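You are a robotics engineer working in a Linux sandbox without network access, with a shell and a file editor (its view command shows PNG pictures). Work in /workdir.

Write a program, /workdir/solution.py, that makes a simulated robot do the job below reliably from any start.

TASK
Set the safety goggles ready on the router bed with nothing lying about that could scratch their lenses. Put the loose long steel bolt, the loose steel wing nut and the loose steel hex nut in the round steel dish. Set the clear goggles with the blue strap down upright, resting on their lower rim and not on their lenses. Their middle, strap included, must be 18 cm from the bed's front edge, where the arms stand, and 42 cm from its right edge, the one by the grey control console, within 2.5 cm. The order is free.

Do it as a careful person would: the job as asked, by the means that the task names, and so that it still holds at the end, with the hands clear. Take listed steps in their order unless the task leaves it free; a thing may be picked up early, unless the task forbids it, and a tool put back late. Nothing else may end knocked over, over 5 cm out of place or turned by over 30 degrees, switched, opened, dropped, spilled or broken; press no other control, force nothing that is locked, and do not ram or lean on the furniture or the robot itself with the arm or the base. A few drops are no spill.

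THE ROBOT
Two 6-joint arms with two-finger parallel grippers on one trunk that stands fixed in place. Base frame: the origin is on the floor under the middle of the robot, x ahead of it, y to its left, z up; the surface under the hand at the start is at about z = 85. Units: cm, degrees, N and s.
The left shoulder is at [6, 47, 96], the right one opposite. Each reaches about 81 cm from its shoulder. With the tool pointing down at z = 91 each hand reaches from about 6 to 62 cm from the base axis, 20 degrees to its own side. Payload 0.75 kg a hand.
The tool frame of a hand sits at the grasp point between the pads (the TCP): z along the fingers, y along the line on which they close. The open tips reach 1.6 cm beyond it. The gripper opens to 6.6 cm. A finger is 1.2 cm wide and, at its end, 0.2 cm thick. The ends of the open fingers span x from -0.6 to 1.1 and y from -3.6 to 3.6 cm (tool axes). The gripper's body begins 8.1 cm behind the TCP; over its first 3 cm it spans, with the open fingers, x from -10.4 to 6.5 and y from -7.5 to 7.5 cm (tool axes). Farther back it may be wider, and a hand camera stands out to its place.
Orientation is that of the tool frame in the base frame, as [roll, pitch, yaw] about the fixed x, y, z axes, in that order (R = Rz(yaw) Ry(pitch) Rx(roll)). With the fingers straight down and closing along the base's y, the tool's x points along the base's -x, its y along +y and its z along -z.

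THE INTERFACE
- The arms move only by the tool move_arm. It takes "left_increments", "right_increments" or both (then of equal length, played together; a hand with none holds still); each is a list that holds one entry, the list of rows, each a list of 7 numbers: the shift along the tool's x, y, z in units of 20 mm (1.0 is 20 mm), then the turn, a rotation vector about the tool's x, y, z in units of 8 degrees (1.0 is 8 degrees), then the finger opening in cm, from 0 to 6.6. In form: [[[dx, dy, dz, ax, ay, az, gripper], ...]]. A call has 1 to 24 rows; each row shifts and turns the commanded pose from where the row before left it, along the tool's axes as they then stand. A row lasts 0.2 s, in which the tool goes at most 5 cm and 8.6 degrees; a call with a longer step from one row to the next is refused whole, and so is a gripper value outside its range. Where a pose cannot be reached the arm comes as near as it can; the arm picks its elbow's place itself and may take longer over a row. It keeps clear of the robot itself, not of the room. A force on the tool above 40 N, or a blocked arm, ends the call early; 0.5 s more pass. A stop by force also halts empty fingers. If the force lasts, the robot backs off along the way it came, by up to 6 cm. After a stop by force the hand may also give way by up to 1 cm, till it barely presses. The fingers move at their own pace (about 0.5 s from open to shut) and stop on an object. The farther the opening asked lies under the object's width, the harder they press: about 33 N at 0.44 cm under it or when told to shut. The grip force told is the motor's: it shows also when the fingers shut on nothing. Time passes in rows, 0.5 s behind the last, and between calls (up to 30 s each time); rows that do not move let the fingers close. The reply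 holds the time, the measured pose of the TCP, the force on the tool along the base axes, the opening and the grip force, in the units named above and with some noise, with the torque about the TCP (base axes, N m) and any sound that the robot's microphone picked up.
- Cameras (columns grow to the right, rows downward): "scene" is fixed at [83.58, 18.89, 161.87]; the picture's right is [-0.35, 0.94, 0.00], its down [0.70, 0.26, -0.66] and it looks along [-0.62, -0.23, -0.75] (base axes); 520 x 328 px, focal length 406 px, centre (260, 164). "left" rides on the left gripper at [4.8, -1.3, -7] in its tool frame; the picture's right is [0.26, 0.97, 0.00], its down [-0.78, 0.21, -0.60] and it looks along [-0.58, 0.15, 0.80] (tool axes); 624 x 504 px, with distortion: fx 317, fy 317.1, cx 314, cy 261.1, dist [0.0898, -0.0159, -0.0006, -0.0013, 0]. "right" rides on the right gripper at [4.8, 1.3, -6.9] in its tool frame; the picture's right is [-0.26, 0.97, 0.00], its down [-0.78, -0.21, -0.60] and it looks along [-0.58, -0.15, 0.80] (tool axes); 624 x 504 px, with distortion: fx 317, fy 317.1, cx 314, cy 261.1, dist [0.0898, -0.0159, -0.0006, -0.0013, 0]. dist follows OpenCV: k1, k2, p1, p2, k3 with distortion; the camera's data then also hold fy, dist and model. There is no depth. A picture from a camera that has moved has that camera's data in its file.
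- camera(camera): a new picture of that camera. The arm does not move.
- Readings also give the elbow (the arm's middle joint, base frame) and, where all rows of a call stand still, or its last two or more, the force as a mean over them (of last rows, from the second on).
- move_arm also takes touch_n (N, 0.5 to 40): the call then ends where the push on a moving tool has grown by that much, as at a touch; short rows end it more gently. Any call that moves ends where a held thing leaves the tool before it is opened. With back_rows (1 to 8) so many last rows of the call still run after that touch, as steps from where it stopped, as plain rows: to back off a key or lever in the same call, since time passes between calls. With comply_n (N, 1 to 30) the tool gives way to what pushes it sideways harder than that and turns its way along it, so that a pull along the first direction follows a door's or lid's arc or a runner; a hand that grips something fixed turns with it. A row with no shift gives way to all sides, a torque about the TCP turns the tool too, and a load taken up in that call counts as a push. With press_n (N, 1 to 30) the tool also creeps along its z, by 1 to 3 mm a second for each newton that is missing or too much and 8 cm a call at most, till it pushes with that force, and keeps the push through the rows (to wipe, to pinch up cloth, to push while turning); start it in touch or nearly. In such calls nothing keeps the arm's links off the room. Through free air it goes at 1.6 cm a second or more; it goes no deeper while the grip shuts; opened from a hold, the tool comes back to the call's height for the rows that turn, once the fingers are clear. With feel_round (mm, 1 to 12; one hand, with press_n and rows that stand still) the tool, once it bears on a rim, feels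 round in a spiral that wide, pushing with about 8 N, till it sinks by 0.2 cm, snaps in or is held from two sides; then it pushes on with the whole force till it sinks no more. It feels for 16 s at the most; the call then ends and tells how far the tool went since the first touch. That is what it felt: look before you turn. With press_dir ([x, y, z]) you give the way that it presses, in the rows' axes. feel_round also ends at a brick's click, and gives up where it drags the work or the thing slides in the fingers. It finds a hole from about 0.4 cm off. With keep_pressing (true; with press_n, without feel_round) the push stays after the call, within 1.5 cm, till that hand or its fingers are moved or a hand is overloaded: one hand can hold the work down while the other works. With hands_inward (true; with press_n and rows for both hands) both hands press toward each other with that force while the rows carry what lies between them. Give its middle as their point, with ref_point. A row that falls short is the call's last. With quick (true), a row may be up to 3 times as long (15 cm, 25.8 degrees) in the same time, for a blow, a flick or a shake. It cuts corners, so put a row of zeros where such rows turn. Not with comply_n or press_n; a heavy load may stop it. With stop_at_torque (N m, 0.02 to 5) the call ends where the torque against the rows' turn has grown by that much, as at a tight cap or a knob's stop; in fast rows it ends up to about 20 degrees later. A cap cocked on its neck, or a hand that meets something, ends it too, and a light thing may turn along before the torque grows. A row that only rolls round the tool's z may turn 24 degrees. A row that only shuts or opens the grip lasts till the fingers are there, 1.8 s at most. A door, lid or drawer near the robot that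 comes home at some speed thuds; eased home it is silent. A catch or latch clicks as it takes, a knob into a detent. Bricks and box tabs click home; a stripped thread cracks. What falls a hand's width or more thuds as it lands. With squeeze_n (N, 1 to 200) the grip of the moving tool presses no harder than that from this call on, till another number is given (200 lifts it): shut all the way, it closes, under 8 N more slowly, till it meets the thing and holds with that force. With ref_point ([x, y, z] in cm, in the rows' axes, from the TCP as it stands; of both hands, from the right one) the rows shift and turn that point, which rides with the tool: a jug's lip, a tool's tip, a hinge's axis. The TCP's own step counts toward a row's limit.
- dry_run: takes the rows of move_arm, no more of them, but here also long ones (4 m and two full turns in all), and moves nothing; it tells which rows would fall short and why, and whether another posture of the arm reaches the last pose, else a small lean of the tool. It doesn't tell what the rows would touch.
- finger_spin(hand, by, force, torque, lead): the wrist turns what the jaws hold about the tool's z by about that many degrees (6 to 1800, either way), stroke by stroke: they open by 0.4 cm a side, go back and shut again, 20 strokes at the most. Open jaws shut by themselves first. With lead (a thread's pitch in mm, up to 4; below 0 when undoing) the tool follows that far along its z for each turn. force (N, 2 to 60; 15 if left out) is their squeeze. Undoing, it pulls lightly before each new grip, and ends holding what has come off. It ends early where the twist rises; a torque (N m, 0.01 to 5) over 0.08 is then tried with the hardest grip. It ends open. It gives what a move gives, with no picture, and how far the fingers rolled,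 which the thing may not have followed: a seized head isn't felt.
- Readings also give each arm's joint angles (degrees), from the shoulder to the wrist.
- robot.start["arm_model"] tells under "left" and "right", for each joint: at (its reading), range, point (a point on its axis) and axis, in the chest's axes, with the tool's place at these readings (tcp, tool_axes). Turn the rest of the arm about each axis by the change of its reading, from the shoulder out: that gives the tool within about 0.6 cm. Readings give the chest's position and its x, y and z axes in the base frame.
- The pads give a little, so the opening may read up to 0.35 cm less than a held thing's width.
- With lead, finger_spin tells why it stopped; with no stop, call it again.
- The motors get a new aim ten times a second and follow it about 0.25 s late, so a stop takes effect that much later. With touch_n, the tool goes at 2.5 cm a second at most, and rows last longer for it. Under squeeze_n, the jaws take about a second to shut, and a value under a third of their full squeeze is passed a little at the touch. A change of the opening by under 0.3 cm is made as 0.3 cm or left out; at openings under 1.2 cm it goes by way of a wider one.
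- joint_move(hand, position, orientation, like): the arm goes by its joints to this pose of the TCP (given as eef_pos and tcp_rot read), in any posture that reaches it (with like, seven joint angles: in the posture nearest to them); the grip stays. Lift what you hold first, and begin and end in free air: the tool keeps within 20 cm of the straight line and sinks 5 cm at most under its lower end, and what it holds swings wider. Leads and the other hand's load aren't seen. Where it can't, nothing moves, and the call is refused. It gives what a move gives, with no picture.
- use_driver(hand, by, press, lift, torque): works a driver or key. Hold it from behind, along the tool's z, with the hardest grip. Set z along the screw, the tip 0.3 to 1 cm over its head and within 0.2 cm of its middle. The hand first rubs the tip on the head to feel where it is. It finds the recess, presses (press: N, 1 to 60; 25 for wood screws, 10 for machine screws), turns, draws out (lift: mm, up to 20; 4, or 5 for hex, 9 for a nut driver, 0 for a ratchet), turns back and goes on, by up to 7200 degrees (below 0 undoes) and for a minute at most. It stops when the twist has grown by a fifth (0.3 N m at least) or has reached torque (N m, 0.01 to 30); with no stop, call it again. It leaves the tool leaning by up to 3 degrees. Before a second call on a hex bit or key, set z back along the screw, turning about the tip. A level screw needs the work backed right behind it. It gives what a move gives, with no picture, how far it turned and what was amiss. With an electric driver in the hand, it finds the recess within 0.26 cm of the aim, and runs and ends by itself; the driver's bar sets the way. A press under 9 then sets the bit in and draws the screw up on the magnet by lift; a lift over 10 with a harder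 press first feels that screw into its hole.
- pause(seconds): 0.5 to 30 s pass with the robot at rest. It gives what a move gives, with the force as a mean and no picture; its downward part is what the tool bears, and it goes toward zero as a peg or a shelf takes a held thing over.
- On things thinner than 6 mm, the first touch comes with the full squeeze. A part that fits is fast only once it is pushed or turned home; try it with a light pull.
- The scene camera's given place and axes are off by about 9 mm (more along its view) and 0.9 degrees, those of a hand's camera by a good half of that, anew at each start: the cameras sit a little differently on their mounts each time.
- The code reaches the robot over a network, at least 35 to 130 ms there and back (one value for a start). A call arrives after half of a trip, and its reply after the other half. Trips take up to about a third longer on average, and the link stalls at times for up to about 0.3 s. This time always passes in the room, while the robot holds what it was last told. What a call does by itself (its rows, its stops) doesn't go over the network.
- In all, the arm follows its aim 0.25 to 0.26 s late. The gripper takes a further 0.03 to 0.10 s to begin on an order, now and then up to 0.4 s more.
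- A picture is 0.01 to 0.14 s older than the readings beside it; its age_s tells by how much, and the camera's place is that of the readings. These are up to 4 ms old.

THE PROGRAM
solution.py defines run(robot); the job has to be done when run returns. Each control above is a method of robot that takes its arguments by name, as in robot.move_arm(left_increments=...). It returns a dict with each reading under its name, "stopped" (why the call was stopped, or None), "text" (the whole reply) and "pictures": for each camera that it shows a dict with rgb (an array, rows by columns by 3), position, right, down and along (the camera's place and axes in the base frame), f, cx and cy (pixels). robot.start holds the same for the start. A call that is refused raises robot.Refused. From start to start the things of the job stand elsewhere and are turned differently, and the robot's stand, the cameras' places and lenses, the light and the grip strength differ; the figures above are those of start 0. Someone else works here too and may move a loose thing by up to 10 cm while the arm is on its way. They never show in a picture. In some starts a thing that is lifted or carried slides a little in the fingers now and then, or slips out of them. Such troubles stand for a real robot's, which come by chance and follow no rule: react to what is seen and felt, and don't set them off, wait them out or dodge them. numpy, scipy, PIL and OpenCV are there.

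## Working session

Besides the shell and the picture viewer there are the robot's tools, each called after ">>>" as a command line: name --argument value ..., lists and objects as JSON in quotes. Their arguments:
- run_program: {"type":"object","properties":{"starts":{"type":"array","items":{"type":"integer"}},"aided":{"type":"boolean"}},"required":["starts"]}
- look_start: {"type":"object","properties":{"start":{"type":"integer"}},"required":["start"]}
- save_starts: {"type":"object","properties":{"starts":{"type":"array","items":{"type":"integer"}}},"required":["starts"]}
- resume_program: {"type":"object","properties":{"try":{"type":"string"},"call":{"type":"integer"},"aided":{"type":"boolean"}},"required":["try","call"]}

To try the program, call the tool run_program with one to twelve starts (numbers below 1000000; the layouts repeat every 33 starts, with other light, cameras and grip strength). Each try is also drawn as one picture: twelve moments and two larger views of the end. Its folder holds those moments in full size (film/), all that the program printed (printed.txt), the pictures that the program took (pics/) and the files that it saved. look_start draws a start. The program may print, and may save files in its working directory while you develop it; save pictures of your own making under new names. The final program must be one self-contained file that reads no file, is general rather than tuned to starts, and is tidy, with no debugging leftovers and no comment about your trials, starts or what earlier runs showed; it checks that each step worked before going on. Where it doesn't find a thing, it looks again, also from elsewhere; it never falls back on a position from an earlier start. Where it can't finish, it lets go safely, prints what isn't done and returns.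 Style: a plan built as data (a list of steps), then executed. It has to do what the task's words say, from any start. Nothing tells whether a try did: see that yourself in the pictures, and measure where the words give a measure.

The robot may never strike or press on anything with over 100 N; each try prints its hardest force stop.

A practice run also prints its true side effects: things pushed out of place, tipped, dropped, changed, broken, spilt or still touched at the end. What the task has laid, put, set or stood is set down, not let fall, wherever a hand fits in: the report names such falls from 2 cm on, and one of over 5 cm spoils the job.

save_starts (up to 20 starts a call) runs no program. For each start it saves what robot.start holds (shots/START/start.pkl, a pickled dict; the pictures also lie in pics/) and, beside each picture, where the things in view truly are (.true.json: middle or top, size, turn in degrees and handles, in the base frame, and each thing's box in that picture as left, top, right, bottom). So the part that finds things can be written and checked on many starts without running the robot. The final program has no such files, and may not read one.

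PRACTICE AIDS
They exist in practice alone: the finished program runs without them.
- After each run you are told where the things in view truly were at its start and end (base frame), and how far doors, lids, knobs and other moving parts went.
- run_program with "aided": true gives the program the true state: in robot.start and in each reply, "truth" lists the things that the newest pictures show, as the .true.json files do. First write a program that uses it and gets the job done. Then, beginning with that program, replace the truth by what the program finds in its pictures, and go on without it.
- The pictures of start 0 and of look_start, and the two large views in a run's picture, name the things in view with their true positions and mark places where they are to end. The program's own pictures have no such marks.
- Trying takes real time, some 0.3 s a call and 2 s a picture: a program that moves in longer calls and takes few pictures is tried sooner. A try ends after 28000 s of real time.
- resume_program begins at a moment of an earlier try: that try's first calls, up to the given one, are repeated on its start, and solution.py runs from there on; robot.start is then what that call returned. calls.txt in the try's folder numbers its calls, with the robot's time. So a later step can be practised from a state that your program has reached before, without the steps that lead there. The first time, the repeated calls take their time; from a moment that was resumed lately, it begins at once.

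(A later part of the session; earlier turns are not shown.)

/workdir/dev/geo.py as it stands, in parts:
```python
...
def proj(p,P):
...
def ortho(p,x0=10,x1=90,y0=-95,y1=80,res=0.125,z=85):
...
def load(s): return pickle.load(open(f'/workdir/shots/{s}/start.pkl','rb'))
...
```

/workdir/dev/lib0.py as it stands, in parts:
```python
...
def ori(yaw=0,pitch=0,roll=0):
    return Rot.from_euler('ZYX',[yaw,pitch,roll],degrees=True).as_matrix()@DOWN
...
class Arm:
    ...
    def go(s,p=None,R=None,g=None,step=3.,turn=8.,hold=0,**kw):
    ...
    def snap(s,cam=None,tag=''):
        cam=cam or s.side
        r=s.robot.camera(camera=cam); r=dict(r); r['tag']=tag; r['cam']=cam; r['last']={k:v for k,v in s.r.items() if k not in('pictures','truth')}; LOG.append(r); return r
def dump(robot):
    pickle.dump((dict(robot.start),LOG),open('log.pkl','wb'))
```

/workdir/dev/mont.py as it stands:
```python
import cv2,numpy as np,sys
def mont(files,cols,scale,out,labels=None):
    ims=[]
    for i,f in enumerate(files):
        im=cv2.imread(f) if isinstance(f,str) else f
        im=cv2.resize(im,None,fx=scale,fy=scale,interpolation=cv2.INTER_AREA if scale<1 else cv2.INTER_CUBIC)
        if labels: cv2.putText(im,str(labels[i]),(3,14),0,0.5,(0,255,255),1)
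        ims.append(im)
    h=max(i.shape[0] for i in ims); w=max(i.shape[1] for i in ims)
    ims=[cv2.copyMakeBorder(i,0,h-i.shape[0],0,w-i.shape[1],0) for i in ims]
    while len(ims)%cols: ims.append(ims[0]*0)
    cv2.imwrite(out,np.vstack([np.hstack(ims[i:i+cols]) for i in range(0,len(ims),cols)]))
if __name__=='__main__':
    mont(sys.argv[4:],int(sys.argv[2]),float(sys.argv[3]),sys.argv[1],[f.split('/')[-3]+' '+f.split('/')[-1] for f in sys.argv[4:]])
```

```bash
cd /workdir && grep -v '^right_\|^chest\|^left_elbow\|^left_moment' runs/004_start0/printed.txt | cut -c1-260 | head -60; ls runs/004_start0 runs/004_start0/pics; cut -c1-200 runs/004_start0/calls.txt | tail -18;  python3 dev/mont.py dev/m.png 4 0.75 runs/004_start0/pics/0[0-9][0-9]_{left,right}.png
```

```text
l t 0.8 cmd [ 26.46  11.9  107.74] err [-0.03  0.    0.  ] [0.  0.1 0.1] F [-2.2, 3.7, -3.3] gap 6.6 0.1 None []
l t 1.5 cmd [ 26.46  11.9  107.74] err [-0.03  0.    0.  ] [0.  0.1 0.1] F [-2.1, 2.8, -2.8] gap 6.6 0.0 None []
l t 2.2 cmd [ 26.46  11.9  107.74] err [-0.03  0.    0.  ] [0.  0.1 0.1] F [-3.4, 3.4, -3.6] gap 6.6 0.0 None []
time_s: 2.2
left_eef_pos: [26.43, 11.9, 107.74]
left_tcp_rot: [179.4, -0.5, -180.0]
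left_ft_force: [-3.4, 3.4, -3.6]
left_mean force: [-2.63, 3.87, -3.73]
left_finger_gap: 6.6
left_grasp_force: 0.0
left_joint angles: [59.7, 9.9, 0.0, 73.9, 0.2, 96.9, 59.6]
left joints allow a turn about the tool's z of: [230.0, -110.0]
dict_keys(['stopped', 'text', 'taken', 'truth', 'pictures', 'tag', 'cam', 'last'])
taken
l t 3.5 cmd [ 30.  20. 108.] err [ 0.12 -0.26 -0.51] [ 0.6  0.9 -0. ] F [10.8, -12.4, 6.7] gap 6.6 0.0 None []
l t 5.4 cmd [ 30.  20. 108.] err [ 0.18 -0.12 -0.53] [ 0.4  0.9 -0. ] F [8.7, -11.0, 4.4] gap 0.0 24.6 None []
l t 7.2 cmd [ 30.  20. 108.] err [ 0.19 -0.1  -0.48] [ 0.3  0.7 -0. ] F [11.5, -12.7, 7.5] gap 3.5 0.0 None []
l t 8.7 cmd [ 30.  20. 112.] err [-0.11  0.17  0.24] [-0.5 -0.5 -0.5] F [-13.3, 9.7, -11.5] gap 6.6 0.1 None []
l t 10.7 cmd [ 40.  20. 100.] err [-0.26 -0.13  0.59] [-0.7 -0.   0.2] F [1.8, -1.8, 6.5] gap 6.6 0.0 None []
l t 12.6 cmd [ 40.  25. 100.] err [ 0.03 -0.22 -0.76] [0.1 1.5 0.2] F [13.7, -10.2, 4.1] gap 6.6 0.0 None []
l t 15.6 cmd [40. 35. 90.] err [-0.06 -0.37 -0.06] [-0.6  0.8 -0.6] F [9.1, -4.1, 2.0] gap 3.5 0.1 None []
l t 16.8 cmd [40.  35.  88.5] err [ 0.02 -0.28  0.56] [-0.9  0.  -0.2] F [2.7, -1.6, 6.7] gap 3.5 0.1 None []
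l t 17.9 cmd [40.  35.  88.1] err [ 0.06 -0.28  0.47] [-0.9 -0.1 -0.2] F [1.8, -2.0, 6.8] gap 3.5 0.0 None []
l t 19.1 cmd [40.  35.  87.7] err [ 0.09 -0.3   0.54] [-0.9 -0.1 -0.2] F [2.4, -2.4, 6.2] gap 3.5 0.0 None []
l t 20.2 cmd [40.  35.  87.3] err [ 0.12 -0.3   0.49] [-0.9 -0.1 -0.2] F [1.9, -1.3, 6.0] gap 3.5 0.1 None []
l t 21.4 cmd [40.  35.  86.9] err [ 0.07 -0.31  0.52] [-0.9 -0.1 -0.2] F [1.6, -1.6, 7.3] gap 3.5 0.0 None []
l t 22.5 cmd [40.  35.  86.5] err [ 0.04 -0.26  0.46] [-0.9 -0.1 -0.2] F [1.9, -2.1, 6.9] gap 3.5 0.0 None []
l t 23.6 cmd [40.  35.  86.1] err [ 0.12 -0.32  0.54] [-0.9 -0.1 -0.1] F [1.2, -1.3, 6.8] gap 3.5 0.4 None []
l t 24.8 cmd [40.  35.  85.7] err [ 0.14 -0.32  0.92] [-1.  -0.2 -0.1] F [3.0, -1.0, 19.9] gap 3.54 1.3 None []
l t 25.9 cmd [40.  35.  85.3] err [ 0.15 -0.32  1.31] [-1.1 -0.5 -0.1] F [0.0, -0.8, 27.2] gap 3.55 1.9 None []
l t 26.9 cmd [40. 35. 90.] err [-0.41 -0.09 -1.01] [-0.3  1.9 -0.2] F [-1.0, 0.1, -8.4] gap 3.5 0.0 None []
l t 28.2 cmd [40. 35. 85.] err [-0.09 -0.2   4.02] [-0.6  1.  -0.1] F [6.8, -2.9, 2.5] gap 3.5 0.0 stopped in row 4 (left hand): the force on the tool changed by as much as was asked; the commanded pose now lies on the row's line, as far along as the tool got 
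time_s: 28.2
left_eef_pos: [39.91, 34.8, 89.02]
left_tcp_rot: [-179.4, -1.0, 179.9]
left_ft_force: [6.8, -2.9, 2.5]
left_finger_gap: 3.5
left_grasp_force: 0.0
left_joint angles: [19.3, 9.3, 0.0, 112.1, 1.0, 59.4, 18.6]
left joints allow a turn about the tool's z of: [190.0, -150.0]
stopped in row 4 (left hand): the force on the tool changed by as much as was asked; the commanded pose now lies on the row's line, as far along as the tool got
l t 29.0 cmd [40. 35. 85.] err [-0.03 -0.23  4.  ] [-0.7  0.8 -0.1] F [6.8, -3.4, 2.7] gap 3.5 0.0 None []
l t 29.7 cmd [40. 35. 85.] err [-0.03 -0.23  4.  ] [-0.7  0.8 -0.1] F [7.0, -4.0, 1.6] gap 3.5 0.0 None []
l t 30.5 cmd [40. 35. 85.] err [-0.03 -0.23  4.  ] [-0.7  0.8 -0.1] F [6.5, -2.7, 2.2] gap 3.5 0.2 None []
l t 31.8 cmd [40. 35. 95.] err [-0.11 -0.05  2.95] [-0.3  1.8  0. ] F [0.0, -0.7, -8.4] gap 3.5 0.1 None []
r t 32.7 cmd [ 30. -13. 106.] err [-0.12  0.06  0.38] [ 0.1 -0.1  0.1] F [3.3, 6.2, 7.7] gap 6.6 0.1 None []
r t 35.8 cmd [ 36. -25. 102.] err [ 0.02  0.18 -0.55] [-0.3  1.1 -0.3] F [13.1, 11.1, 4.1] gap 6.6 0.1 None []
r t 37.3 cmd [ 36. -32.  92.] err [0.   0.25 0.62] [ 0.6 -0.6  0.9] F [1.3, -1.1, 6.7] gap 6.6 0.0 None []
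r t 39.1 cmd [ 36. -25. 108.] err [-0.04 -0.15 -0.04] [1.  0.1 0. ] F [-10.8, -8.2, -7.8] gap 6.6 0.1 None []
r t 40.7 cmd [ 36. -13. 110.] err [ 0.   -2.   -0.16] [ 4.8 -0.2 -0.1] F [-15.8, -22.1, -14.7] gap 6.6 0.0 None []
r t 43.8 cmd [ 22. -13. 100.] err [ 0.05 -1.16 -0.86] [3.5 0.4 0.2] F [8.4, 13.6, 2.5] gap 6.6 0.1 None []
r t 45.1 cmd [ 22. -13.  92.] err [ 0.09 -0.63  0.31] [ 5.  -0.1 -0.7] F [-0.2, 2.1, 5.7] gap 6.6 0.0 None []
r t 46.9 cmd [ 25. -20. 105.] err [-0.22 -1.52 -1.83] [3.6 0.1 0.3] F [1.2, 0.4, -9.1] gap 6.6 0.0 None []
r t 50.2 cmd [ 30. -60. 108.] err [-0.26 -1.52 -4.44] [ 5.6 -0.4  0.1] F [-12.0, 6.1, -7.2] gap 6.6 0.1 None []
r t 52.0 cmd [ 26. -70.  95.] err [ 0.17 -0.56 -4.77] [ 5.2 -0.3  0.2] F [1.5, -1.6, 6.5] gap 6.6 0.0 None []
runs/004_start0:
calls.txt
film
film.png
log.pkl
pics
printed.txt
solution.py

runs/004_start0/pics:
000_left.json
000_left.png
000_right.json
000_right.png
000_scene.json
000_scene.png
004_left.json
004_left.png
006_left.json
006_left.png
009_left.json
009_left.png
011_left.json
011_left.png
013_left.json
013_left.png
016_left.json
016_left.png
018_left.json
018_left.png
020_left.json
020_left.png
032_left.json
032_left.png
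041_right.json
041_right.png
044_right.json
044_right.png
046_right.json
046_right.png
049_right.json
049_right.png
053_right.json
053_right.png
057_right.json
057_right.png
059_right.json
059_right.png
34 31.8 s move_arm
35 32.7 s move_arm
36 32.8 s camera
37 35.8 s move_arm
38 35.8 s camera
39 37.3 s move_arm
40 37.4 s camera
41 39.1 s move_arm
42 40.7 s move_arm
43 40.7 s camera
44 43.8 s move_arm
45 45.1 s move_arm
46 45.1 s camera
47 46.9 s move_arm
48 50.2 s move_arm
49 50.3 s camera
50 52.0 s move_arm
51 52.1 s camera
```

View /workdir/dev/m.png

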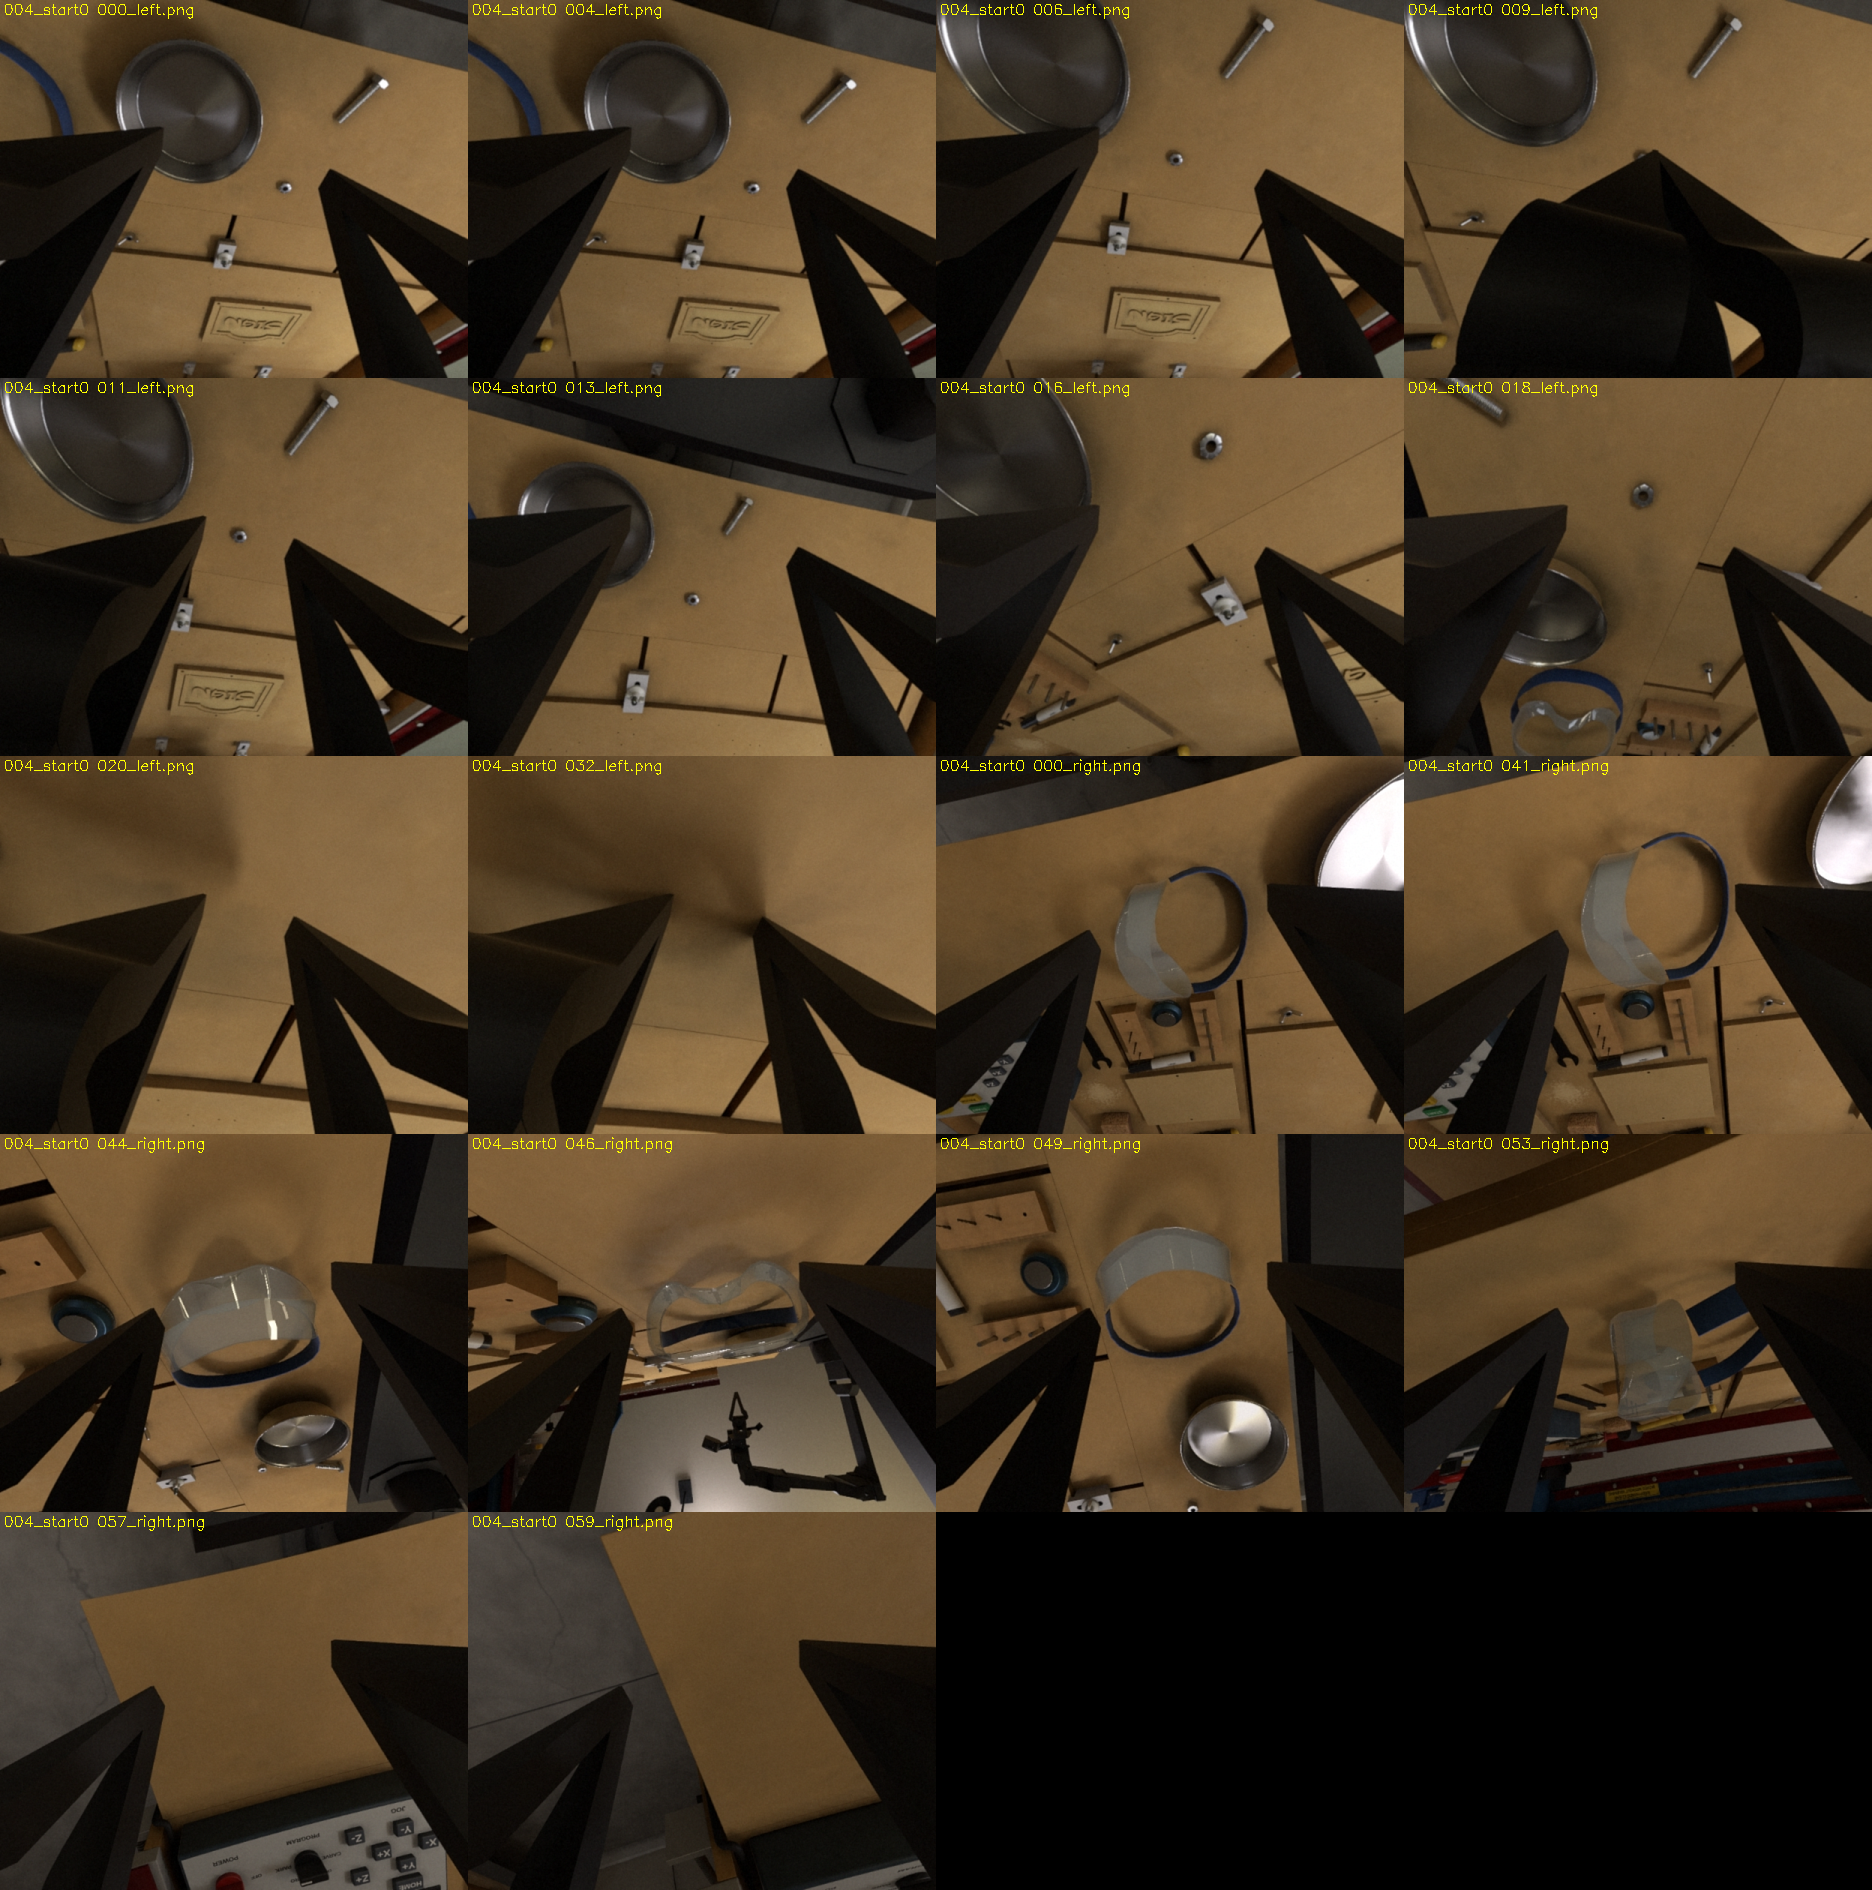

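```bash
cd /workdir/dev && cat > e1.py <<'E'
from geo import *
from scipy.optimize import least_squares
from scipy.spatial.transform import Rotation as Rot
np.set_printoptions(precision=2,suppress=True,linewidth=200)
def pert(p,x):
    q=dict(p); R=Rot.from_rotvec(x[:3],degrees=True).as_matrix()
    for k in('right','down','along'): q[k]=R@p[k]
    q['position']=p['position']+x[3:]; return q
small=('nut','wing nut','locating pin','tool setter pad','hold-down clamp','tool setter','bolt','engraving router bit','ball-nose router bit')
def fit(p,things):
    P=[];U=[]
    g=p['rgb'].astype(float).mean(2)
    for t in things:
        if 'box' in t and (t['name'] in small or 'key' in t['name']):
            b=t['box']
            if min(b[:2])<2 or b[2]>g.shape[1]-2 or b[3]>g.shape[0]-2: continue
            P.append(t['centre']);U.append([(b[0]+b[2])/2,(b[1]+b[3])/2])
    if len(P)<3: return None
    P=np.array(P);U=np.array(U)
    r=least_squares(lambda x:np.r_[(proj(pert(p,x),P)-U).ravel()/1.5,x[:3]/4,x[3:]/.7],np.zeros(6),loss='soft_l1')
    return r.x,len(P),np.abs(proj(p,P)-U).mean(),np.median(np.abs(proj(pert(p,r.x),P)-U))
if __name__=='__main__':
  st,log=pickle.load(open('../runs/004_start0/log.pkl','rb'))
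  print(type(log[0]['truth']), str(log[0]['truth'])[:300])
  for r in log:
    p=r['pictures'][r['cam']]
    tr=r['truth']; tr=tr['things'] if isinstance(tr,dict) and 'things' in tr else tr
    tr=tr[r['cam']] if isinstance(tr,dict) else tr
    print(r['cam'],p['position'],fit(p,tr))
  for s in range(12):
    d=load(s)
    for c in('left','right'):
        print(s,c,fit(d['pictures'][c],json.load(open(f'../shots/{s}/pics/000_{c}.true.json'))['things']))
E
python3 e1.py
```

```text
<class 'list'> [{'name': 'bolt', 'centre': [26.8, 27.0, 85.9], 'size': [5.8, 2.0, 1.7], 'yaw': -24.0, 'tilt': 0, 'foot_top_z': [85.0, 86.7]}, {'name': 'steel parts dish', 'centre': [32.2, 8.8, 87.1], 'size': [15.0, 14.6, 4.2], 'yaw': 82.0, 'tilt': 0, 'foot_top_z': [85.0, 89.2]}, {'name': 'wing nut', 'centre': [55.
left [ 21.73  10.62 114.61] None
left [ 25.49  18.47 114.38] None
left [ 25.54  18.59 114.35] None
left [ 25.53  18.62 114.41] None
left [ 28.36  19.04 120.44] None
left [ 35.51  22.42 107.35] None
left [ 38.98  29.55 106.11] None
left [35.25 33.55 96.83] None
left [35.31 33.61 93.41] None
right [ 25.05 -11.56 113.38] None
right [ 34.74 -29.63 108.56] None
right [ 34.67 -39.83  95.49] None
right [ 34.57 -17.09 118.14] None
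right [ 14.39 -12.45  96.08] None
right [ 27.59 -60.98 111.92] None
right [ 21.3  -69.86  97.32] None
0 left (array([ 0.82, -0.94, -1.81,  0.45,  0.2 , -0.57]), 5, np.float64(6.247991035348184), np.float64(0.6442147810895307))
0 right (array([ 0.24,  4.47,  1.23,  0.52, -0.32, -0.85]), 7, np.float64(15.685102224937477), np.float64(0.983775575144449))
1 left (array([ 5.49,  0.82, -1.68,  0.19, -2.36,  0.04]), 6, np.float64(6.071517583027048), np.float64(0.667408556692294))
1 right (array([-2.85,  1.22, -1.56,  1.67, -0.36, -0.99]), 6, np.float64(10.511958611801367), np.float64(0.5741329907498312))
2 left (array([ 0.01, -3.15, -2.2 , -0.2 , -0.05,  0.11]), 3, np.float64(14.9827843587069), np.float64(0.28370619905723515))
2 right (array([ 2.16,  1.74, -1.45,  0.64, -0.23, -0.3 ]), 7, np.float64(6.082690833770532), np.float64(0.9724172171236489))
3 left None
3 right (array([-3.21,  0.2 ,  0.56,  0.54, -0.41, -0.14]), 9, np.float64(8.317101115774223), np.float64(0.5721107428339565))
4 left (array([ 0.85,  1.86,  0.98,  0.44, -0.1 , -0.09]), 4, np.float64(7.585242980596426), np.float64(0.595829751574442))
4 right (array([-0.19,  0.1 ,  0.82, -0.14, -0.21,  0.21]), 7, np.float64(1.6204200819713444), np.float64(0.7608373380672049))
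5 left (array([-3.16,  1.63,  1.98, -0.58, -0.31, -0.06]), 5, np.float64(11.828618941716442), np.float64(0.43808568730392494))
5 right (array([-0.29, -1.59,  0.06,  0.6 , -0.05, -0.26]), 6, np.float64(6.483886810343947), np.float64(0.44504395912815653))
6 left (array([-1.87, -2.66,  6.02, -0.21, -0.88, -0.09]), 5, np.float64(8.38691637120804), np.float64(0.43915470905112386))
6 right (array([-2.36,  0.56, -0.23,  0.49, -0.14, -0.26]), 6, np.float64(6.3670769839641155), np.float64(0.41480694687527375))
7 left (array([ 2.57, -0.19, -2.7 , -0.49, -0.14,  0.38]), 5, np.float64(4.037946423027057), np.float64(0.48561532343256886))
7 right (array([-1.77,  1.2 , -2.75,  0.54, -0.38, -0.32]), 6, np.float64(12.137604012088417), np.float64(0.524213920472107))
8 left None
8 right (array([ 0.94,  2.9 , -2.96,  0.13,  0.03, -0.2 ]), 6, np.float64(14.758001361557405), np.float64(0.5245160702860119))
9 left (array([-2.44,  0.89,  2.07, -0.58, -0.2 ,  0.31]), 4, np.float64(7.61058569097689), np.float64(0.7146387174840072))
9 right (array([ 1.39,  4.23, -3.66,  0.71, -0.41, -0.87]), 7, np.float64(21.745765512968283), np.float64(0.9754666655776418))
10 left (array([-0.81,  0.16, -2.85, -0.36, -0.44,  0.32]), 5, np.float64(10.346899163527414), np.float64(0.7551196730827456))
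10 right (array([-0.83, -2.18, -0.86,  0.36, -0.05, -0.25]), 7, np.float64(9.525386048986633), np.float64(0.5183205751201001))
11 left (array([-1.19,  0.96, -0.42,  0.58, -0.1 , -0.42]), 4, np.float64(6.262653879669919), np.float64(0.605718012694112))
11 right (array([-2.1 ,  2.78,  2.77,  0.29, -0.16, -0.19]), 6, np.float64(6.048278218682981), np.float64(0.4584901404285233))
```

```bash
cd /workdir && cat > dev/kin.py <<'E'
import numpy as np
def rx(a):
    c,s=np.cos(np.radians(a)),np.sin(np.radians(a)); return np.array([[1,0,0],[0,c,-s],[0,s,c]])
def ry(a):
    c,s=np.cos(np.radians(a)),np.sin(np.radians(a)); return np.array([[c,0,s],[0,1,0],[-s,0,c]])
def rz(a):
    c,s=np.cos(np.radians(a)),np.sin(np.radians(a)); return np.array([[c,-s,0],[s,c,0],[0,0,1]])
UP,FORE,HAND,CROOK=30.594,30.0,20.0,11.31
SG={'left':-1,'right':1}
def fk(side,q):
    g=SG[side]; S=np.array([6,-47*g,96.])
    A=rz(g*q[0]); E=S+A@ry(q[1]+CROOK)[:,2]*UP
    F=A@ry(q[1]+q[2]); W=E+F[:,2]*FORE
    R=F@rz(g*q[3])@ry(q[4])@rz(g*q[5])
    return W+R[:,2]*HAND,R
def ik(side,p,R):
    g=SG[side]; d=p-R[:,2]*HAND-np.array([6,-47*g,96.]); D=np.linalg.norm(d)
    if D>UP+FORE-.02: return None
    az=np.degrees(np.arctan2(d[1],d[0])); zen=np.degrees(np.arccos(d[2]/D))
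    a=np.degrees(np.arccos((UP**2+D*D-FORE**2)/(2*UP*D))); b=180-np.degrees(np.arccos((UP**2+FORE**2-D*D)/(2*UP*FORE)))
    q1=zen-a-CROOK; q2=b+CROOK
    M=(rz(az)@ry(q1+q2)).T@R
    return np.array([g*az,q1,q2,g*np.degrees(np.arctan2(M[1,2],M[0,2])),np.degrees(np.arccos(M[2,2])),g*np.degrees(np.arctan2(M[2,1],-M[2,0]))])
def okq(q): return q is not None and q[2]>30 and q[2]<160 and 20<q[4]<120 and abs(q[3])<100 and abs(q[5])<165 and q[1]<66
E
cat dev/lib0.py dev/kin.py > solution.py; cat >> solution.py <<'E'
def run(robot):
    L,Rr=Arm(robot,'left'),Arm(robot,'right')
    rng=np.random.default_rng(1)
    for a in (L,Rr): a.cR=ori(); a.show=lambda:None
    try:
        for a,o in((L,Rr),(Rr,L)):
            g=-SG[a.side]
            o.go([30,-g*45,112],ori())
            n=0
            while n<26:
                p=np.array([rng.uniform(28,56),g*rng.uniform(-2,35 if g>0 else 55),rng.uniform(100,116)])
                R=ori(rng.uniform(-80,80)-g*20,rng.uniform(-20,25),rng.uniform(-20,20))
                al=R@np.array([-.58,.15*g,.8]); hit=p+al*(85-p[2])/al[2]
                if not(48<hit[0]<68 and -50<hit[1]<22): continue
                rv=Rot.from_matrix(a.cR.T@R).as_rotvec()
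                if not all(okq(ik(a.side,a.cp+(p-a.cp)*t,a.cR@Rot.from_rotvec(rv*t).as_matrix())) for t in np.linspace(.1,1,10)): continue
                r=a.go(p,R,hold=3); n+=1
                if not r['text'].startswith('time') or 'row' in r['text']: print(r['text'].split('\n')[-1])
                r=a.snap(); r['cmd']=(a.cp,a.cR)
            a.go([30,g*20,112],ori())
    finally:
        dump(robot)
E
cd dev; python3 -c "
from kin import *;from geo import *
from scipy.spatial.transform import Rotation as Rot
d=load(0)
for s in SG:
    q=np.delete(d['arm_model'][s]['at'],2);p,R=fk(s,q);print(p,Rot.from_matrix(R).as_euler('xyz',degrees=True),d[s+'_eef_pos'],d[s+'_tcp_rot'],ik(s,p,R))
st,log=pickle.load(open('../runs/004_start0/log.pkl','rb'))
for r in log[4:14:2]:
    s=r['cam'];l=r['last'];q=np.delete(l[s+'_joint angles'],2);p,R=fk(s,q);print(q,(p-l[s+'_eef_pos']).round(2),(Rot.from_matrix(R).as_euler('xyz',degrees=True)-l[s+'_tcp_rot']).round(2))
"
```

```text
[ 26.47140778  11.87809118 107.73145512] [179.42689404  -0.48563287 179.91766701] [26.46, 11.9, 107.74] [179.4, -0.4, 179.9] [59.7   9.93 73.92  0.13 96.89 59.63]
[ 26.73303664 -11.26067528 107.76976112] [-179.44255116   -0.25475244 -179.95858794] [26.71, -11.31, 107.82] [-179.4, -0.2, 180.0] [ 5.991e+01  1.125e+01  7.202e+01 -6.000e-02  9.734e+01  5.986e+01]
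[ 39.7  13.   64.4  18.1 120.5  45.9] [ 0.03  0.01 -0.01] [-0.    0.01  0.01]
[ 32.8  11.   88.8   0.6  81.5 -57.1] [ 0.09 -0.01 -0.04] [-0.09 -0.11 -0.01]
[ 19.4  11.4 114.6   1.1  53.2  18.6] [ 0.05 -0.05 -0.02] [-0.   -0.03 -0.04]
[ 36.3   3.9  93.9   0.4  83.3 -53.5] [0.01 0.05 0.01] [-0.02 -0.04  0.05]
[ 52.4  31.9  38.1 -15.1 125.3 -44.5] [ 0.01  0.   -0.04] [-0.03 -0.07 -0.03]
```

>>> run_program --starts '[0,9,6]' --aided true

```text
start 0: the program ran to its end; ended at 160 s after 108 calls; force stops 0; side effects: none; picture: runs/005_start0/film.png
truly, at the start (base frame, cm): bolt middle [26.8, 27.0, 85.9], turned -24.0 degrees; steel parts dish middle [32.2, 8.8, 87.1], turned 82.0 degrees; wing nut middle [55.4, 0.7, 86.0], turned -67.0 degrees; nut middle [40.2, 23.1, 85.4], turned 39.0 degrees; safety goggles middle [37.0, -13.0, 88.7], turned 0.0 degrees; router bed front strip top [34.8, 1.0, 85.0], turned -90.0 degrees; locating pin middle [51.0, -12.5, 87.6], turned -90.0 degrees; tool setter pad middle [52.0, -19.0, 86.8], slid to -0.0 (shut 0.0, open 0.3); locating pin middle [54.0, -12.5, 87.6], turned -90.0 degrees; tool setter middle [52.0, -19.0, 85.8], turned -90.0 degrees; wing nut middle [55.9, 17.1, 87.6], turned -90.0 degrees; pin block middle [55.5, -12.5, 86.0], turned -90.0 degrees; locating pin middle [57.0, -12.5, 87.6], turned -90.0 degrees; engraving router bit middle [53.8, -25.5, 87.3], turned -90.0 degrees; hold-down clamp middle [56.1, 17.1, 86.0], turned 91.0 degrees; clamp bolt middle [55.9, 17.1, 86.3], turned -90.0 degrees
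truly, at the end (base frame, cm): bolt middle [26.8, 27.0, 85.9], turned -24.0 degrees; steel parts dish middle [32.2, 8.8, 87.1], turned 82.0 degrees; wing nut middle [55.4, 0.7, 86.0], turned -67.0 degrees; nut middle [40.2, 23.1, 85.4], turned 39.0 degrees; safety goggles middle [37.0, -13.0, 88.7], turned 0.0 degrees; router bed front strip top [34.8, 1.0, 85.0], turned -90.0 degrees; locating pin middle [51.0, -12.5, 87.6], turned -90.0 degrees; tool setter pad middle [52.0, -19.0, 86.8], slid to -0.0 (shut 0.0, open 0.3); tool setter middle [52.0, -19.0, 85.8], turned -90.0 degrees; engraving router bit middle [53.8, -25.5, 87.3], turned -90.0 degrees; locating pin middle [54.0, -12.5, 87.6], turned -90.0 degrees; bit rack middle [55.2, -25.5, 86.0], turned -90.0 degrees; ball-nose router bit middle [56.6, -25.5, 87.3], turned -90.0 degrees; locating pin middle [57.0, -12.5, 87.6], turned -90.0 degrees; pin block middle [55.5, -12.5, 86.0], turned -90.0 degrees; fine router bit middle [59.4, -25.5, 87.3], turned -90.0 degrees
truly, parts that move: tool setter pad slides from 0 (shut) to 3 (open) mm: -0 at the start, -0 to -0 on the way, -0 at the end; forward jog key slides from 0 (shut) to 3 (open) mm: -0 at the start, -0 to -0 on the way, -0 at the end; down jog key slides from 0 (shut) to 3 (open) mm: -0 at the start, -0 to -0 on the way, -0 at the end; left jog key slides from 0 (shut) to 3 (open) mm: -0 at the start, -0 to -0 on the way, -0 at the end; right jog key slides from 0 (shut) to 3 (open) mm: -0 at the start, -0 to -0 on the way, -0 at the end; back jog key slides from 0 (shut) to 3 (open) mm: -0 at the start, -0 to -0 on the way, -0 at the end; up jog key slides from 0 (shut) to 3 (open) mm: -0 at the start, -0 to -0 on the way, -0 at the end; home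 key slides from 0 (shut) to 3 (open) mm: -0 at the start, -0 to -0 on the way, -0 at the end

start 9: the program ran to its end; ended at 170 s after 108 calls; force stops 0; side effects: none; picture: runs/005_start9/film.png
truly, at the start (base frame, cm): bolt middle [42.2, 31.1, 85.9], turned -170.0 degrees; steel parts dish middle [36.2, 17.0, 87.1], turned -80.0 degrees; wing nut middle [52.9, 0.2, 86.0], turned -147.0 degrees; nut middle [35.6, 31.3, 85.4], turned 118.0 degrees; safety goggles middle [37.0, -8.0, 88.7], turned 0.0 degrees; router bed front strip top [34.8, 6.0, 85.0], turned -90.0 degrees; locating pin middle [51.0, -7.5, 87.6], turned -90.0 degrees; wing nut middle [55.9, 22.1, 87.6], turned -90.0 degrees; tool setter pad middle [52.0, -14.0, 86.8], slid to -0.0 (shut 0.0, open 0.3); locating pin middle [54.0, -7.5, 87.6], turned -90.0 degrees; tool setter middle [52.0, -14.0, 85.8], turned -90.0 degrees; hold-down clamp middle [56.1, 22.1, 86.0], turned 91.0 degrees; clamp bolt middle [55.9, 22.1, 86.3], turned -90.0 degrees; pin block middle [55.5, -7.5, 86.0], turned -90.0 degrees; locating pin middle [57.0, -7.5, 87.6], turned -90.0 degrees; engraving router bit middle [53.8, -20.5, 87.3], turned -90.0 degrees
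truly, at the end (base frame, cm): bolt middle [42.2, 31.1, 85.9], turned -170.0 degrees; steel parts dish middle [36.2, 17.0, 87.1], turned -80.0 degrees; wing nut middle [52.9, 0.2, 86.0], turned -147.0 degrees; nut middle [35.6, 31.3, 85.4], turned 118.0 degrees; safety goggles middle [37.0, -8.0, 88.7], turned 0.0 degrees; router bed front strip top [34.8, 6.0, 85.0], turned -90.0 degrees; tool setter pad middle [52.0, -14.0, 86.8], slid to -0.0 (shut 0.0, open 0.3); engraving router bit middle [53.8, -20.5, 87.3], turned -90.0 degrees; locating pin middle [51.0, -7.5, 87.6], turned -90.0 degrees; tool setter middle [52.0, -14.0, 85.8], turned -90.0 degrees; bit rack middle [55.2, -20.5, 86.0], turned -90.0 degrees; ball-nose router bit middle [56.6, -20.5, 87.3], turned -90.0 degrees; locating pin middle [54.0, -7.5, 87.6], turned -90.0 degrees; forward jog key middle [52.0, -40.3, 90.3], slid to -0.0 (shut 0.0, open 0.3); left jog key middle [54.5, -37.6, 90.3], slid to -0.0 (shut 0.0, open 0.3); locating pin middle [57.0, -7.5, 87.6], turned -90.0 degrees
truly, parts that move: tool setter pad slides from 0 (shut) to 3 (open) mm: -0 at the start, -0 to -0 on the way, -0 at the end; down jog key slides from 0 (shut) to 3 (open) mm: -0 at the start, -0 to -0 on the way, -0 at the end; forward jog key slides from 0 (shut) to 3 (open) mm: -0 at the start, -0 to -0 on the way, -0 at the end; program dial turns from 0 (shut) to 180 (open) degrees: 180 at the start, 180 to 180 on the way, 180 at the end; right jog key slides from 0 (shut) to 3 (open) mm: -0 at the start, -0 to -0 on the way, -0 at the end; left jog key slides from 0 (shut) to 3 (open) mm: -0 at the start, -0 to -0 on the way, -0 at the end; up jog key slides from 0 (shut) to 3 (open) mm: -0 at the start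, -0 to -0 on the way, -0 at the end; back jog key slides from 0 (shut) to 3 (open) mm: -0 at the start, -0 to -0 on the way, -0 at the end

start 6: the program ran to its end; ended at 164 s after 108 calls; force stops 0; side effects: none; picture: runs/005_start6/film.png
truly, at the start (base frame, cm): bolt middle [27.9, 17.7, 85.9], turned -91.0 degrees; steel parts dish middle [33.9, 4.3, 87.1], turned 1.0 degrees; wing nut middle [46.7, 8.6, 86.0], turned 140.0 degrees; nut middle [47.1, 26.7, 85.4], turned 102.0 degrees; safety goggles middle [37.0, -13.0, 88.7], turned 0.0 degrees; router bed front strip top [34.8, 1.0, 85.0], turned -90.0 degrees; locating pin middle [51.0, -12.5, 87.6], turned -90.0 degrees; tool setter pad middle [52.0, -19.0, 86.8], slid to -0.0 (shut 0.0, open 0.3); locating pin middle [54.0, -12.5, 87.6], turned -90.0 degrees; tool setter middle [52.0, -19.0, 85.8], turned -90.0 degrees; pin block middle [55.5, -12.5, 86.0], turned -90.0 degrees; locating pin middle [57.0, -12.5, 87.6], turned -90.0 degrees; engraving router bit middle [53.8, -25.5, 87.3], turned -90.0 degrees; wing nut middle [55.9, 17.1, 87.6], turned -90.0 degrees; bit rack middle [55.2, -25.5, 86.0], turned -90.0 degrees; hold-down clamp middle [56.1, 17.1, 86.0], turned 91.0 degrees
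truly, at the end (base frame, cm): bolt middle [27.9, 17.7, 85.9], turned -91.0 degrees; steel parts dish middle [33.9, 4.3, 87.1], turned 1.0 degrees; wing nut middle [46.7, 8.6, 86.0], turned 140.0 degrees; nut middle [47.1, 26.7, 85.4], turned 102.0 degrees; safety goggles middle [37.0, -13.0, 88.7], turned 0.0 degrees; router bed front strip top [34.8, 1.0, 85.0], turned -90.0 degrees; locating pin middle [51.0, -12.5, 87.6], turned -90.0 degrees; tool setter pad middle [52.0, -19.0, 86.8], slid to -0.0 (shut 0.0, open 0.3); tool setter middle [52.0, -19.0, 85.8], turned -90.0 degrees; engraving router bit middle [53.8, -25.5, 87.3], turned -90.0 degrees; locating pin middle [54.0, -12.5, 87.6], turned -90.0 degrees; bit rack middle [55.2, -25.5, 86.0], turned -90.0 degrees; ball-nose router bit middle [56.6, -25.5, 87.3], turned -90.0 degrees; locating pin middle [57.0, -12.5, 87.6], turned -90.0 degrees; pin block middle [55.5, -12.5, 86.0], turned -90.0 degrees; fine router bit middle [59.4, -25.5, 87.3], turned -90.0 degrees
truly, parts that move: tool setter pad slides from 0 (shut) to 3 (open) mm: -0 at the start, -0 to -0 on the way, -0 at the end; down jog key slides from 0 (shut) to 3 (open) mm: -0 at the start, -0 to -0 on the way, -0 at the end; program dial turns from 0 (shut) to 180 (open) degrees: 180 at the start, 180 to 180 on the way, 180 at the end; power switch turns from 0 (shut) to 90 (open) degrees: 0 at the start, 0 to 0 on the way, 0 at the end; pause key slides from 0 (shut) to 3 (open) mm: -0 at the start, -0 to -0 on the way, -0 at the end; forward jog key slides from 0 (shut) to 3 (open) mm: -0 at the start, -0 to -0 on the way, -0 at the end; left jog key slides from 0 (shut) to 3 (open) mm: -0 at the start, -0 to -0 on the way, -0 at the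 end; right jog key slides from 0 (shut) to 3 (open) mm: -0 at the start, -0 to -0 on the way, -0 at the end
```

```bash
cd /workdir/dev; cat ../runs/005_start*/printed.txt | cut -c1-250|head; cat > e2.py <<'E'
from geo import *; from kin import *
from scipy.spatial.transform import Rotation as Rot
np.set_printoptions(precision=2,suppress=True,linewidth=200)
for s in(0,9,6):
  st,log=pickle.load(open(f'../runs/005_start{s}/log.pkl','rb'))
  for side in SG:
    Q=[];D=[]
    for r in log:
        if r['cam']!=side: continue
        q=np.delete(r['last'][side+'_joint angles'],2); Q.append(q); D.append(ik(side,*r['cmd'])-q)
    Q=np.array(Q);D=np.array(D)[1:];S=np.sign(np.diff(Q,axis=0))
    print(s,side,'+',np.array([np.median(D[S[:,j]>0,j]) for j in range(6)]),'-',np.array([np.median(D[S[:,j]<0,j]) for j in range(6)]),'sd',np.array([np.std(D[S[:,j]<0,j]) for j in range(6)]))
E
python3 e2.py
cat > match.py <<'E'
from geo import *; from kin import *
import sys
def norm(p,uv):
    K=np.array([[p['f'],0,p['cx']],[0,p['fy'],p['cy']],[0,0,1]])
    return cv2.undistortPoints(np.float64(uv).reshape(-1,1,2),K,np.array(p['dist'])).reshape(-1,2)
for s in(0,9,6):
  st,log=pickle.load(open(f'../runs/005_start{s}/log.pkl','rb'))
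  F=[]
  masks={c:cv2.erode((np.max([r['pictures'][c]['rgb'][...,0] for r in log if r['cam']==c],0)>85).astype(np.uint8),np.ones((17,17))) for c in SG}
  sift=cv2.SIFT_create(contrastThreshold=.012)
  for r in log:
    p=r['pictures'][r['cam']]; k,d=sift.detectAndCompute(cv2.cvtColor(p['rgb'],cv2.COLOR_RGB2GRAY),masks[r['cam']])
    d=np.sqrt(d/d.sum(1,keepdims=True))
    F.append((norm(p,np.array([a.pt for a in k])+.25),d))
  M={}
  bf=cv2.BFMatcher()
  for i in range(len(log)):
    for j in range(i):
        m=[(a.queryIdx,a.trainIdx) for a,b in bf.knnMatch(F[i][1],F[j][1],k=2) if a.distance<.75*b.distance]
        if len(m)<15: continue
        m=np.array(m);a,b=F[i][0][m[:,0]],F[j][0][m[:,1]]
        E,inl=cv2.findEssentialMat(a,b,np.eye(3),cv2.RANSAC,.999,1.2/317)
        if inl is not None and inl.sum()>=15: M[i,j]=m[inl.ravel()>0]
  print(s,np.mean([len(f[0]) for f in F]),len(M),np.mean([len(m) for m in M.values()]))
  pickle.dump(([f[0] for f in F],M),open(f'match{s}.pkl','wb'))
E
python3 match.py
```

```text
0 left + [ 0.27 -0.05  0.94 -0.3  -0.75  0.34] - [ 0.01 -1.68  0.26 -0.38 -0.9   0.14] sd [0.24 0.6  0.41 0.17 0.34 0.19]
0 right + [ 0.18  0.22  0.62 -0.13 -0.6   0.31] - [ 0.29 -0.94 -0.04 -0.21 -0.85  0.14] sd [0.19 0.86 0.79 0.2  0.24 0.27]
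9 left + [ 0.18  0.03  0.67  0.02 -0.7   0.46] - [-0.01 -1.7   0.17 -0.15 -0.88  0.01] sd [0.19 0.59 1.28 0.23 0.24 0.37]
9 right + [ 0.24  0.26  1.   -0.13 -1.07  0.37] - [ 0.12 -1.2   0.46 -0.29 -1.19 -0.01] sd [0.24 1.06 0.71 0.22 0.33 0.26]
6 left + [ 0.23  0.16  0.83 -0.13 -0.68  0.46] - [-0.02 -1.65 -0.03 -0.29 -1.    0.12] sd [0.19 0.65 0.53 0.19 0.37 0.24]
6 right + [ 0.21 -0.27  1.   -0.07 -0.77  0.34] - [ 0.09 -1.17  0.61 -0.28 -1.1  -0.07] sd [0.17 0.79 0.57 0.12 0.41 0.31]
0 791.0961538461538 404 35.28217821782178
9 845.6153846153846 400 35.945
6 565.5961538461538 436 33.98394495412844
```

```bash
cd /workdir/dev && cat > ba.py <<'E'
from geo import *; from kin import *
import sys,scipy.sparse as sp
from scipy.spatial.transform import Rotation as Rot
from scipy.optimize import least_squares
np.set_printoptions(precision=2,suppress=True,linewidth=200)
def skew(v):
    S=np.zeros(v.shape[:-1]+(3,3));S[...,0,1]=-v[...,2];S[...,0,2]=v[...,1];S[...,1,2]=-v[...,0];return S-S.swapaxes(-1,-2)
def run(s):
  st,log=pickle.load(open(f'../runs/005_start{s}/log.pkl','rb'))
  F,M=pickle.load(open(f'match{s}.pkl','rb'))
  par={}
  def find(a):
    while par.setdefault(a,a)!=a: a=par[a]
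    return a
  for (i,j),m in M.items():
    for a,b in m: par[find((i,a))]=find((j,b))
  T={}
  for k in list(par): T.setdefault(find(k),[]).append(k)
  T=[t for t in T.values() if len({i for i,_ in t})==len(t)]
  P=[r['pictures'][r['cam']] for r in log]
  C0=np.array([p['position'] for p in P]);R0=np.array([np.c_[p['right'],p['down'],p['along']] for p in P]); R0=Rot.from_matrix(R0).as_matrix()
  X=[];ci=[];pi=[];U=[]
  for t in T:
    h=[]
    for i,a in t:
        d=R0[i]@np.r_[F[i][a],1]; h.append(C0[i]+d*(86-C0[i][2])/min(d[2],-.1))
    h=np.array(h)
    if h.std(0).max()>10 or h[:,0].mean()>105 or h[:,0].mean()<23 or abs(h[:,1].mean())>75: continue
    for i,a in t: ci.append(i);pi.append(len(X));U.append(F[i][a])
    X.append(np.median(h,0))
  X=np.array(X);ci=np.array(ci);pi=np.array(pi);U=np.array(U);C=C0.copy();R=R0.copy();n=len(C);X0=X.copy()
  for it in range(45):
    d=X[pi]-C[ci];v=np.einsum('nji,nj->ni',R[ci],d);r=(v[:,:2]/v[:,2:]-U)*317
    e=np.linalg.norm(r,axis=1);sc=max(.7,20*.75**it);w=np.sqrt(1/(1+(e/sc)**2))/(sc*.6)
    J=np.zeros((len(v),2,3));J[:,0,0]=J[:,1,1]=1/v[:,2];J[:,:,2]=-v[:,:2]/v[:,2:]**2;J=317*J@R[ci].swapaxes(1,2)*w[:,None,None]
    B=np.concatenate([J@skew(d),-J,J],2)
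    cols=np.concatenate([ci[:,None]*6+np.arange(6),6*n+pi[:,None]*3+np.arange(3)],1)
    A=sp.csr_matrix((B.ravel(),(np.repeat(np.arange(2*len(v)),9),np.repeat(cols,2,0).ravel())),shape=(2*len(v),6*n+3*len(X)))
    pw=np.r_[np.tile([1/.1]*3+[1/1.]*3,n),np.tile([.01,.01,.3 if it<15 else .02],len(X))]**2
    pr=np.r_[np.c_[Rot.from_matrix(R@R0.swapaxes(1,2)).as_rotvec(),C-C0].ravel(),(X-X0).ravel()]
    dx=-sp.linalg.spsolve((A.T@A+sp.diags(pw)).tocsc(),A.T@(r*w[:,None]).ravel()+pw*pr)
    dc=dx[:6*n].reshape(n,6);R=Rot.from_rotvec(dc[:,:3]).as_matrix()@R;C=C+dc[:,3:];X=X+dx[6*n:].reshape(-1,3)
  cnt=np.bincount(ci[e<1.2],minlength=n)
  print(s,len(X),np.median(e),cnt)
  pickle.dump((C,R,X,cnt),open(f'ba{s}.pkl','wb'))
  ims=[]
  for i,p in enumerate(P):
    q=dict(p,position=C[i],right=R[i][:,0],down=R[i][:,1],along=R[i][:,2])
    mk=cv2.erode((np.max([r['pictures'][r['cam']]['rgb'][...,0] for r in log if r['cam']==log[i]['cam']],0)>85).astype(np.uint8),np.ones((9,9)))
    q['rgb']=np.where(mk[...,None]>0,p['rgb'].astype(np.float32)+1,np.nan)
    if cnt[i]>40:
        o=ortho(q,15,85,-85,45,.125); o[o.sum(2)==0]=np.nan; ims.append(o.astype(np.float16))
  cv2.imwrite(f'mos{s}.png',np.vstack([np.nan_to_num(np.nanmedian(np.float32([m[k:k+40] for m in ims]),0)) for k in range(0,560,40)]).astype(np.uint8))
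if __name__=='__main__':
  for s in(0,9,6): run(s)
E
python3 ba.py 2>&1 | grep -v -i warn
```

```text
  cv2.imwrite(f'mos{s}.png',np.vstack([np.nan_to_num(np.nanmedian(np.float32([m[k:k+40] for m in ims]),0)) for k in range(0,560,40)]).astype(np.uint8))
0 2255 0.2794579757277043 [105  95  64  84  89 122  94 172  93 121  70 130  46  81 105  63 120  97  98 122  45  99 146 113  82  94 107  65 193 190 142 128  75 131  70 179 249 131 163 119 246 234  60  76 222 115 146  70  89
 117  95 196]
9 2544 0.28164044384100906 [ 87  96  69  63  67 124 137 218  91 132  60 169  50 112 109 124 142 123 145 140  54 134 183 100  88 120 180  74 211 190 140 195 122 142  96 188 196 119 179 135 236 266  81  70 180 127 193  51 126
 138 138 152]
6 2020 0.2648644692355993 [ 76  80  64  77  84 100  88 138  89  81  59 140  47  79  89  85 148 112 107 158  75  74 143 118  71 102 133  61 174 157 112 134 126 161  69 166 210 131 133 121 226 219 109  92 210  98 136  67 127
 101 116 164]
```

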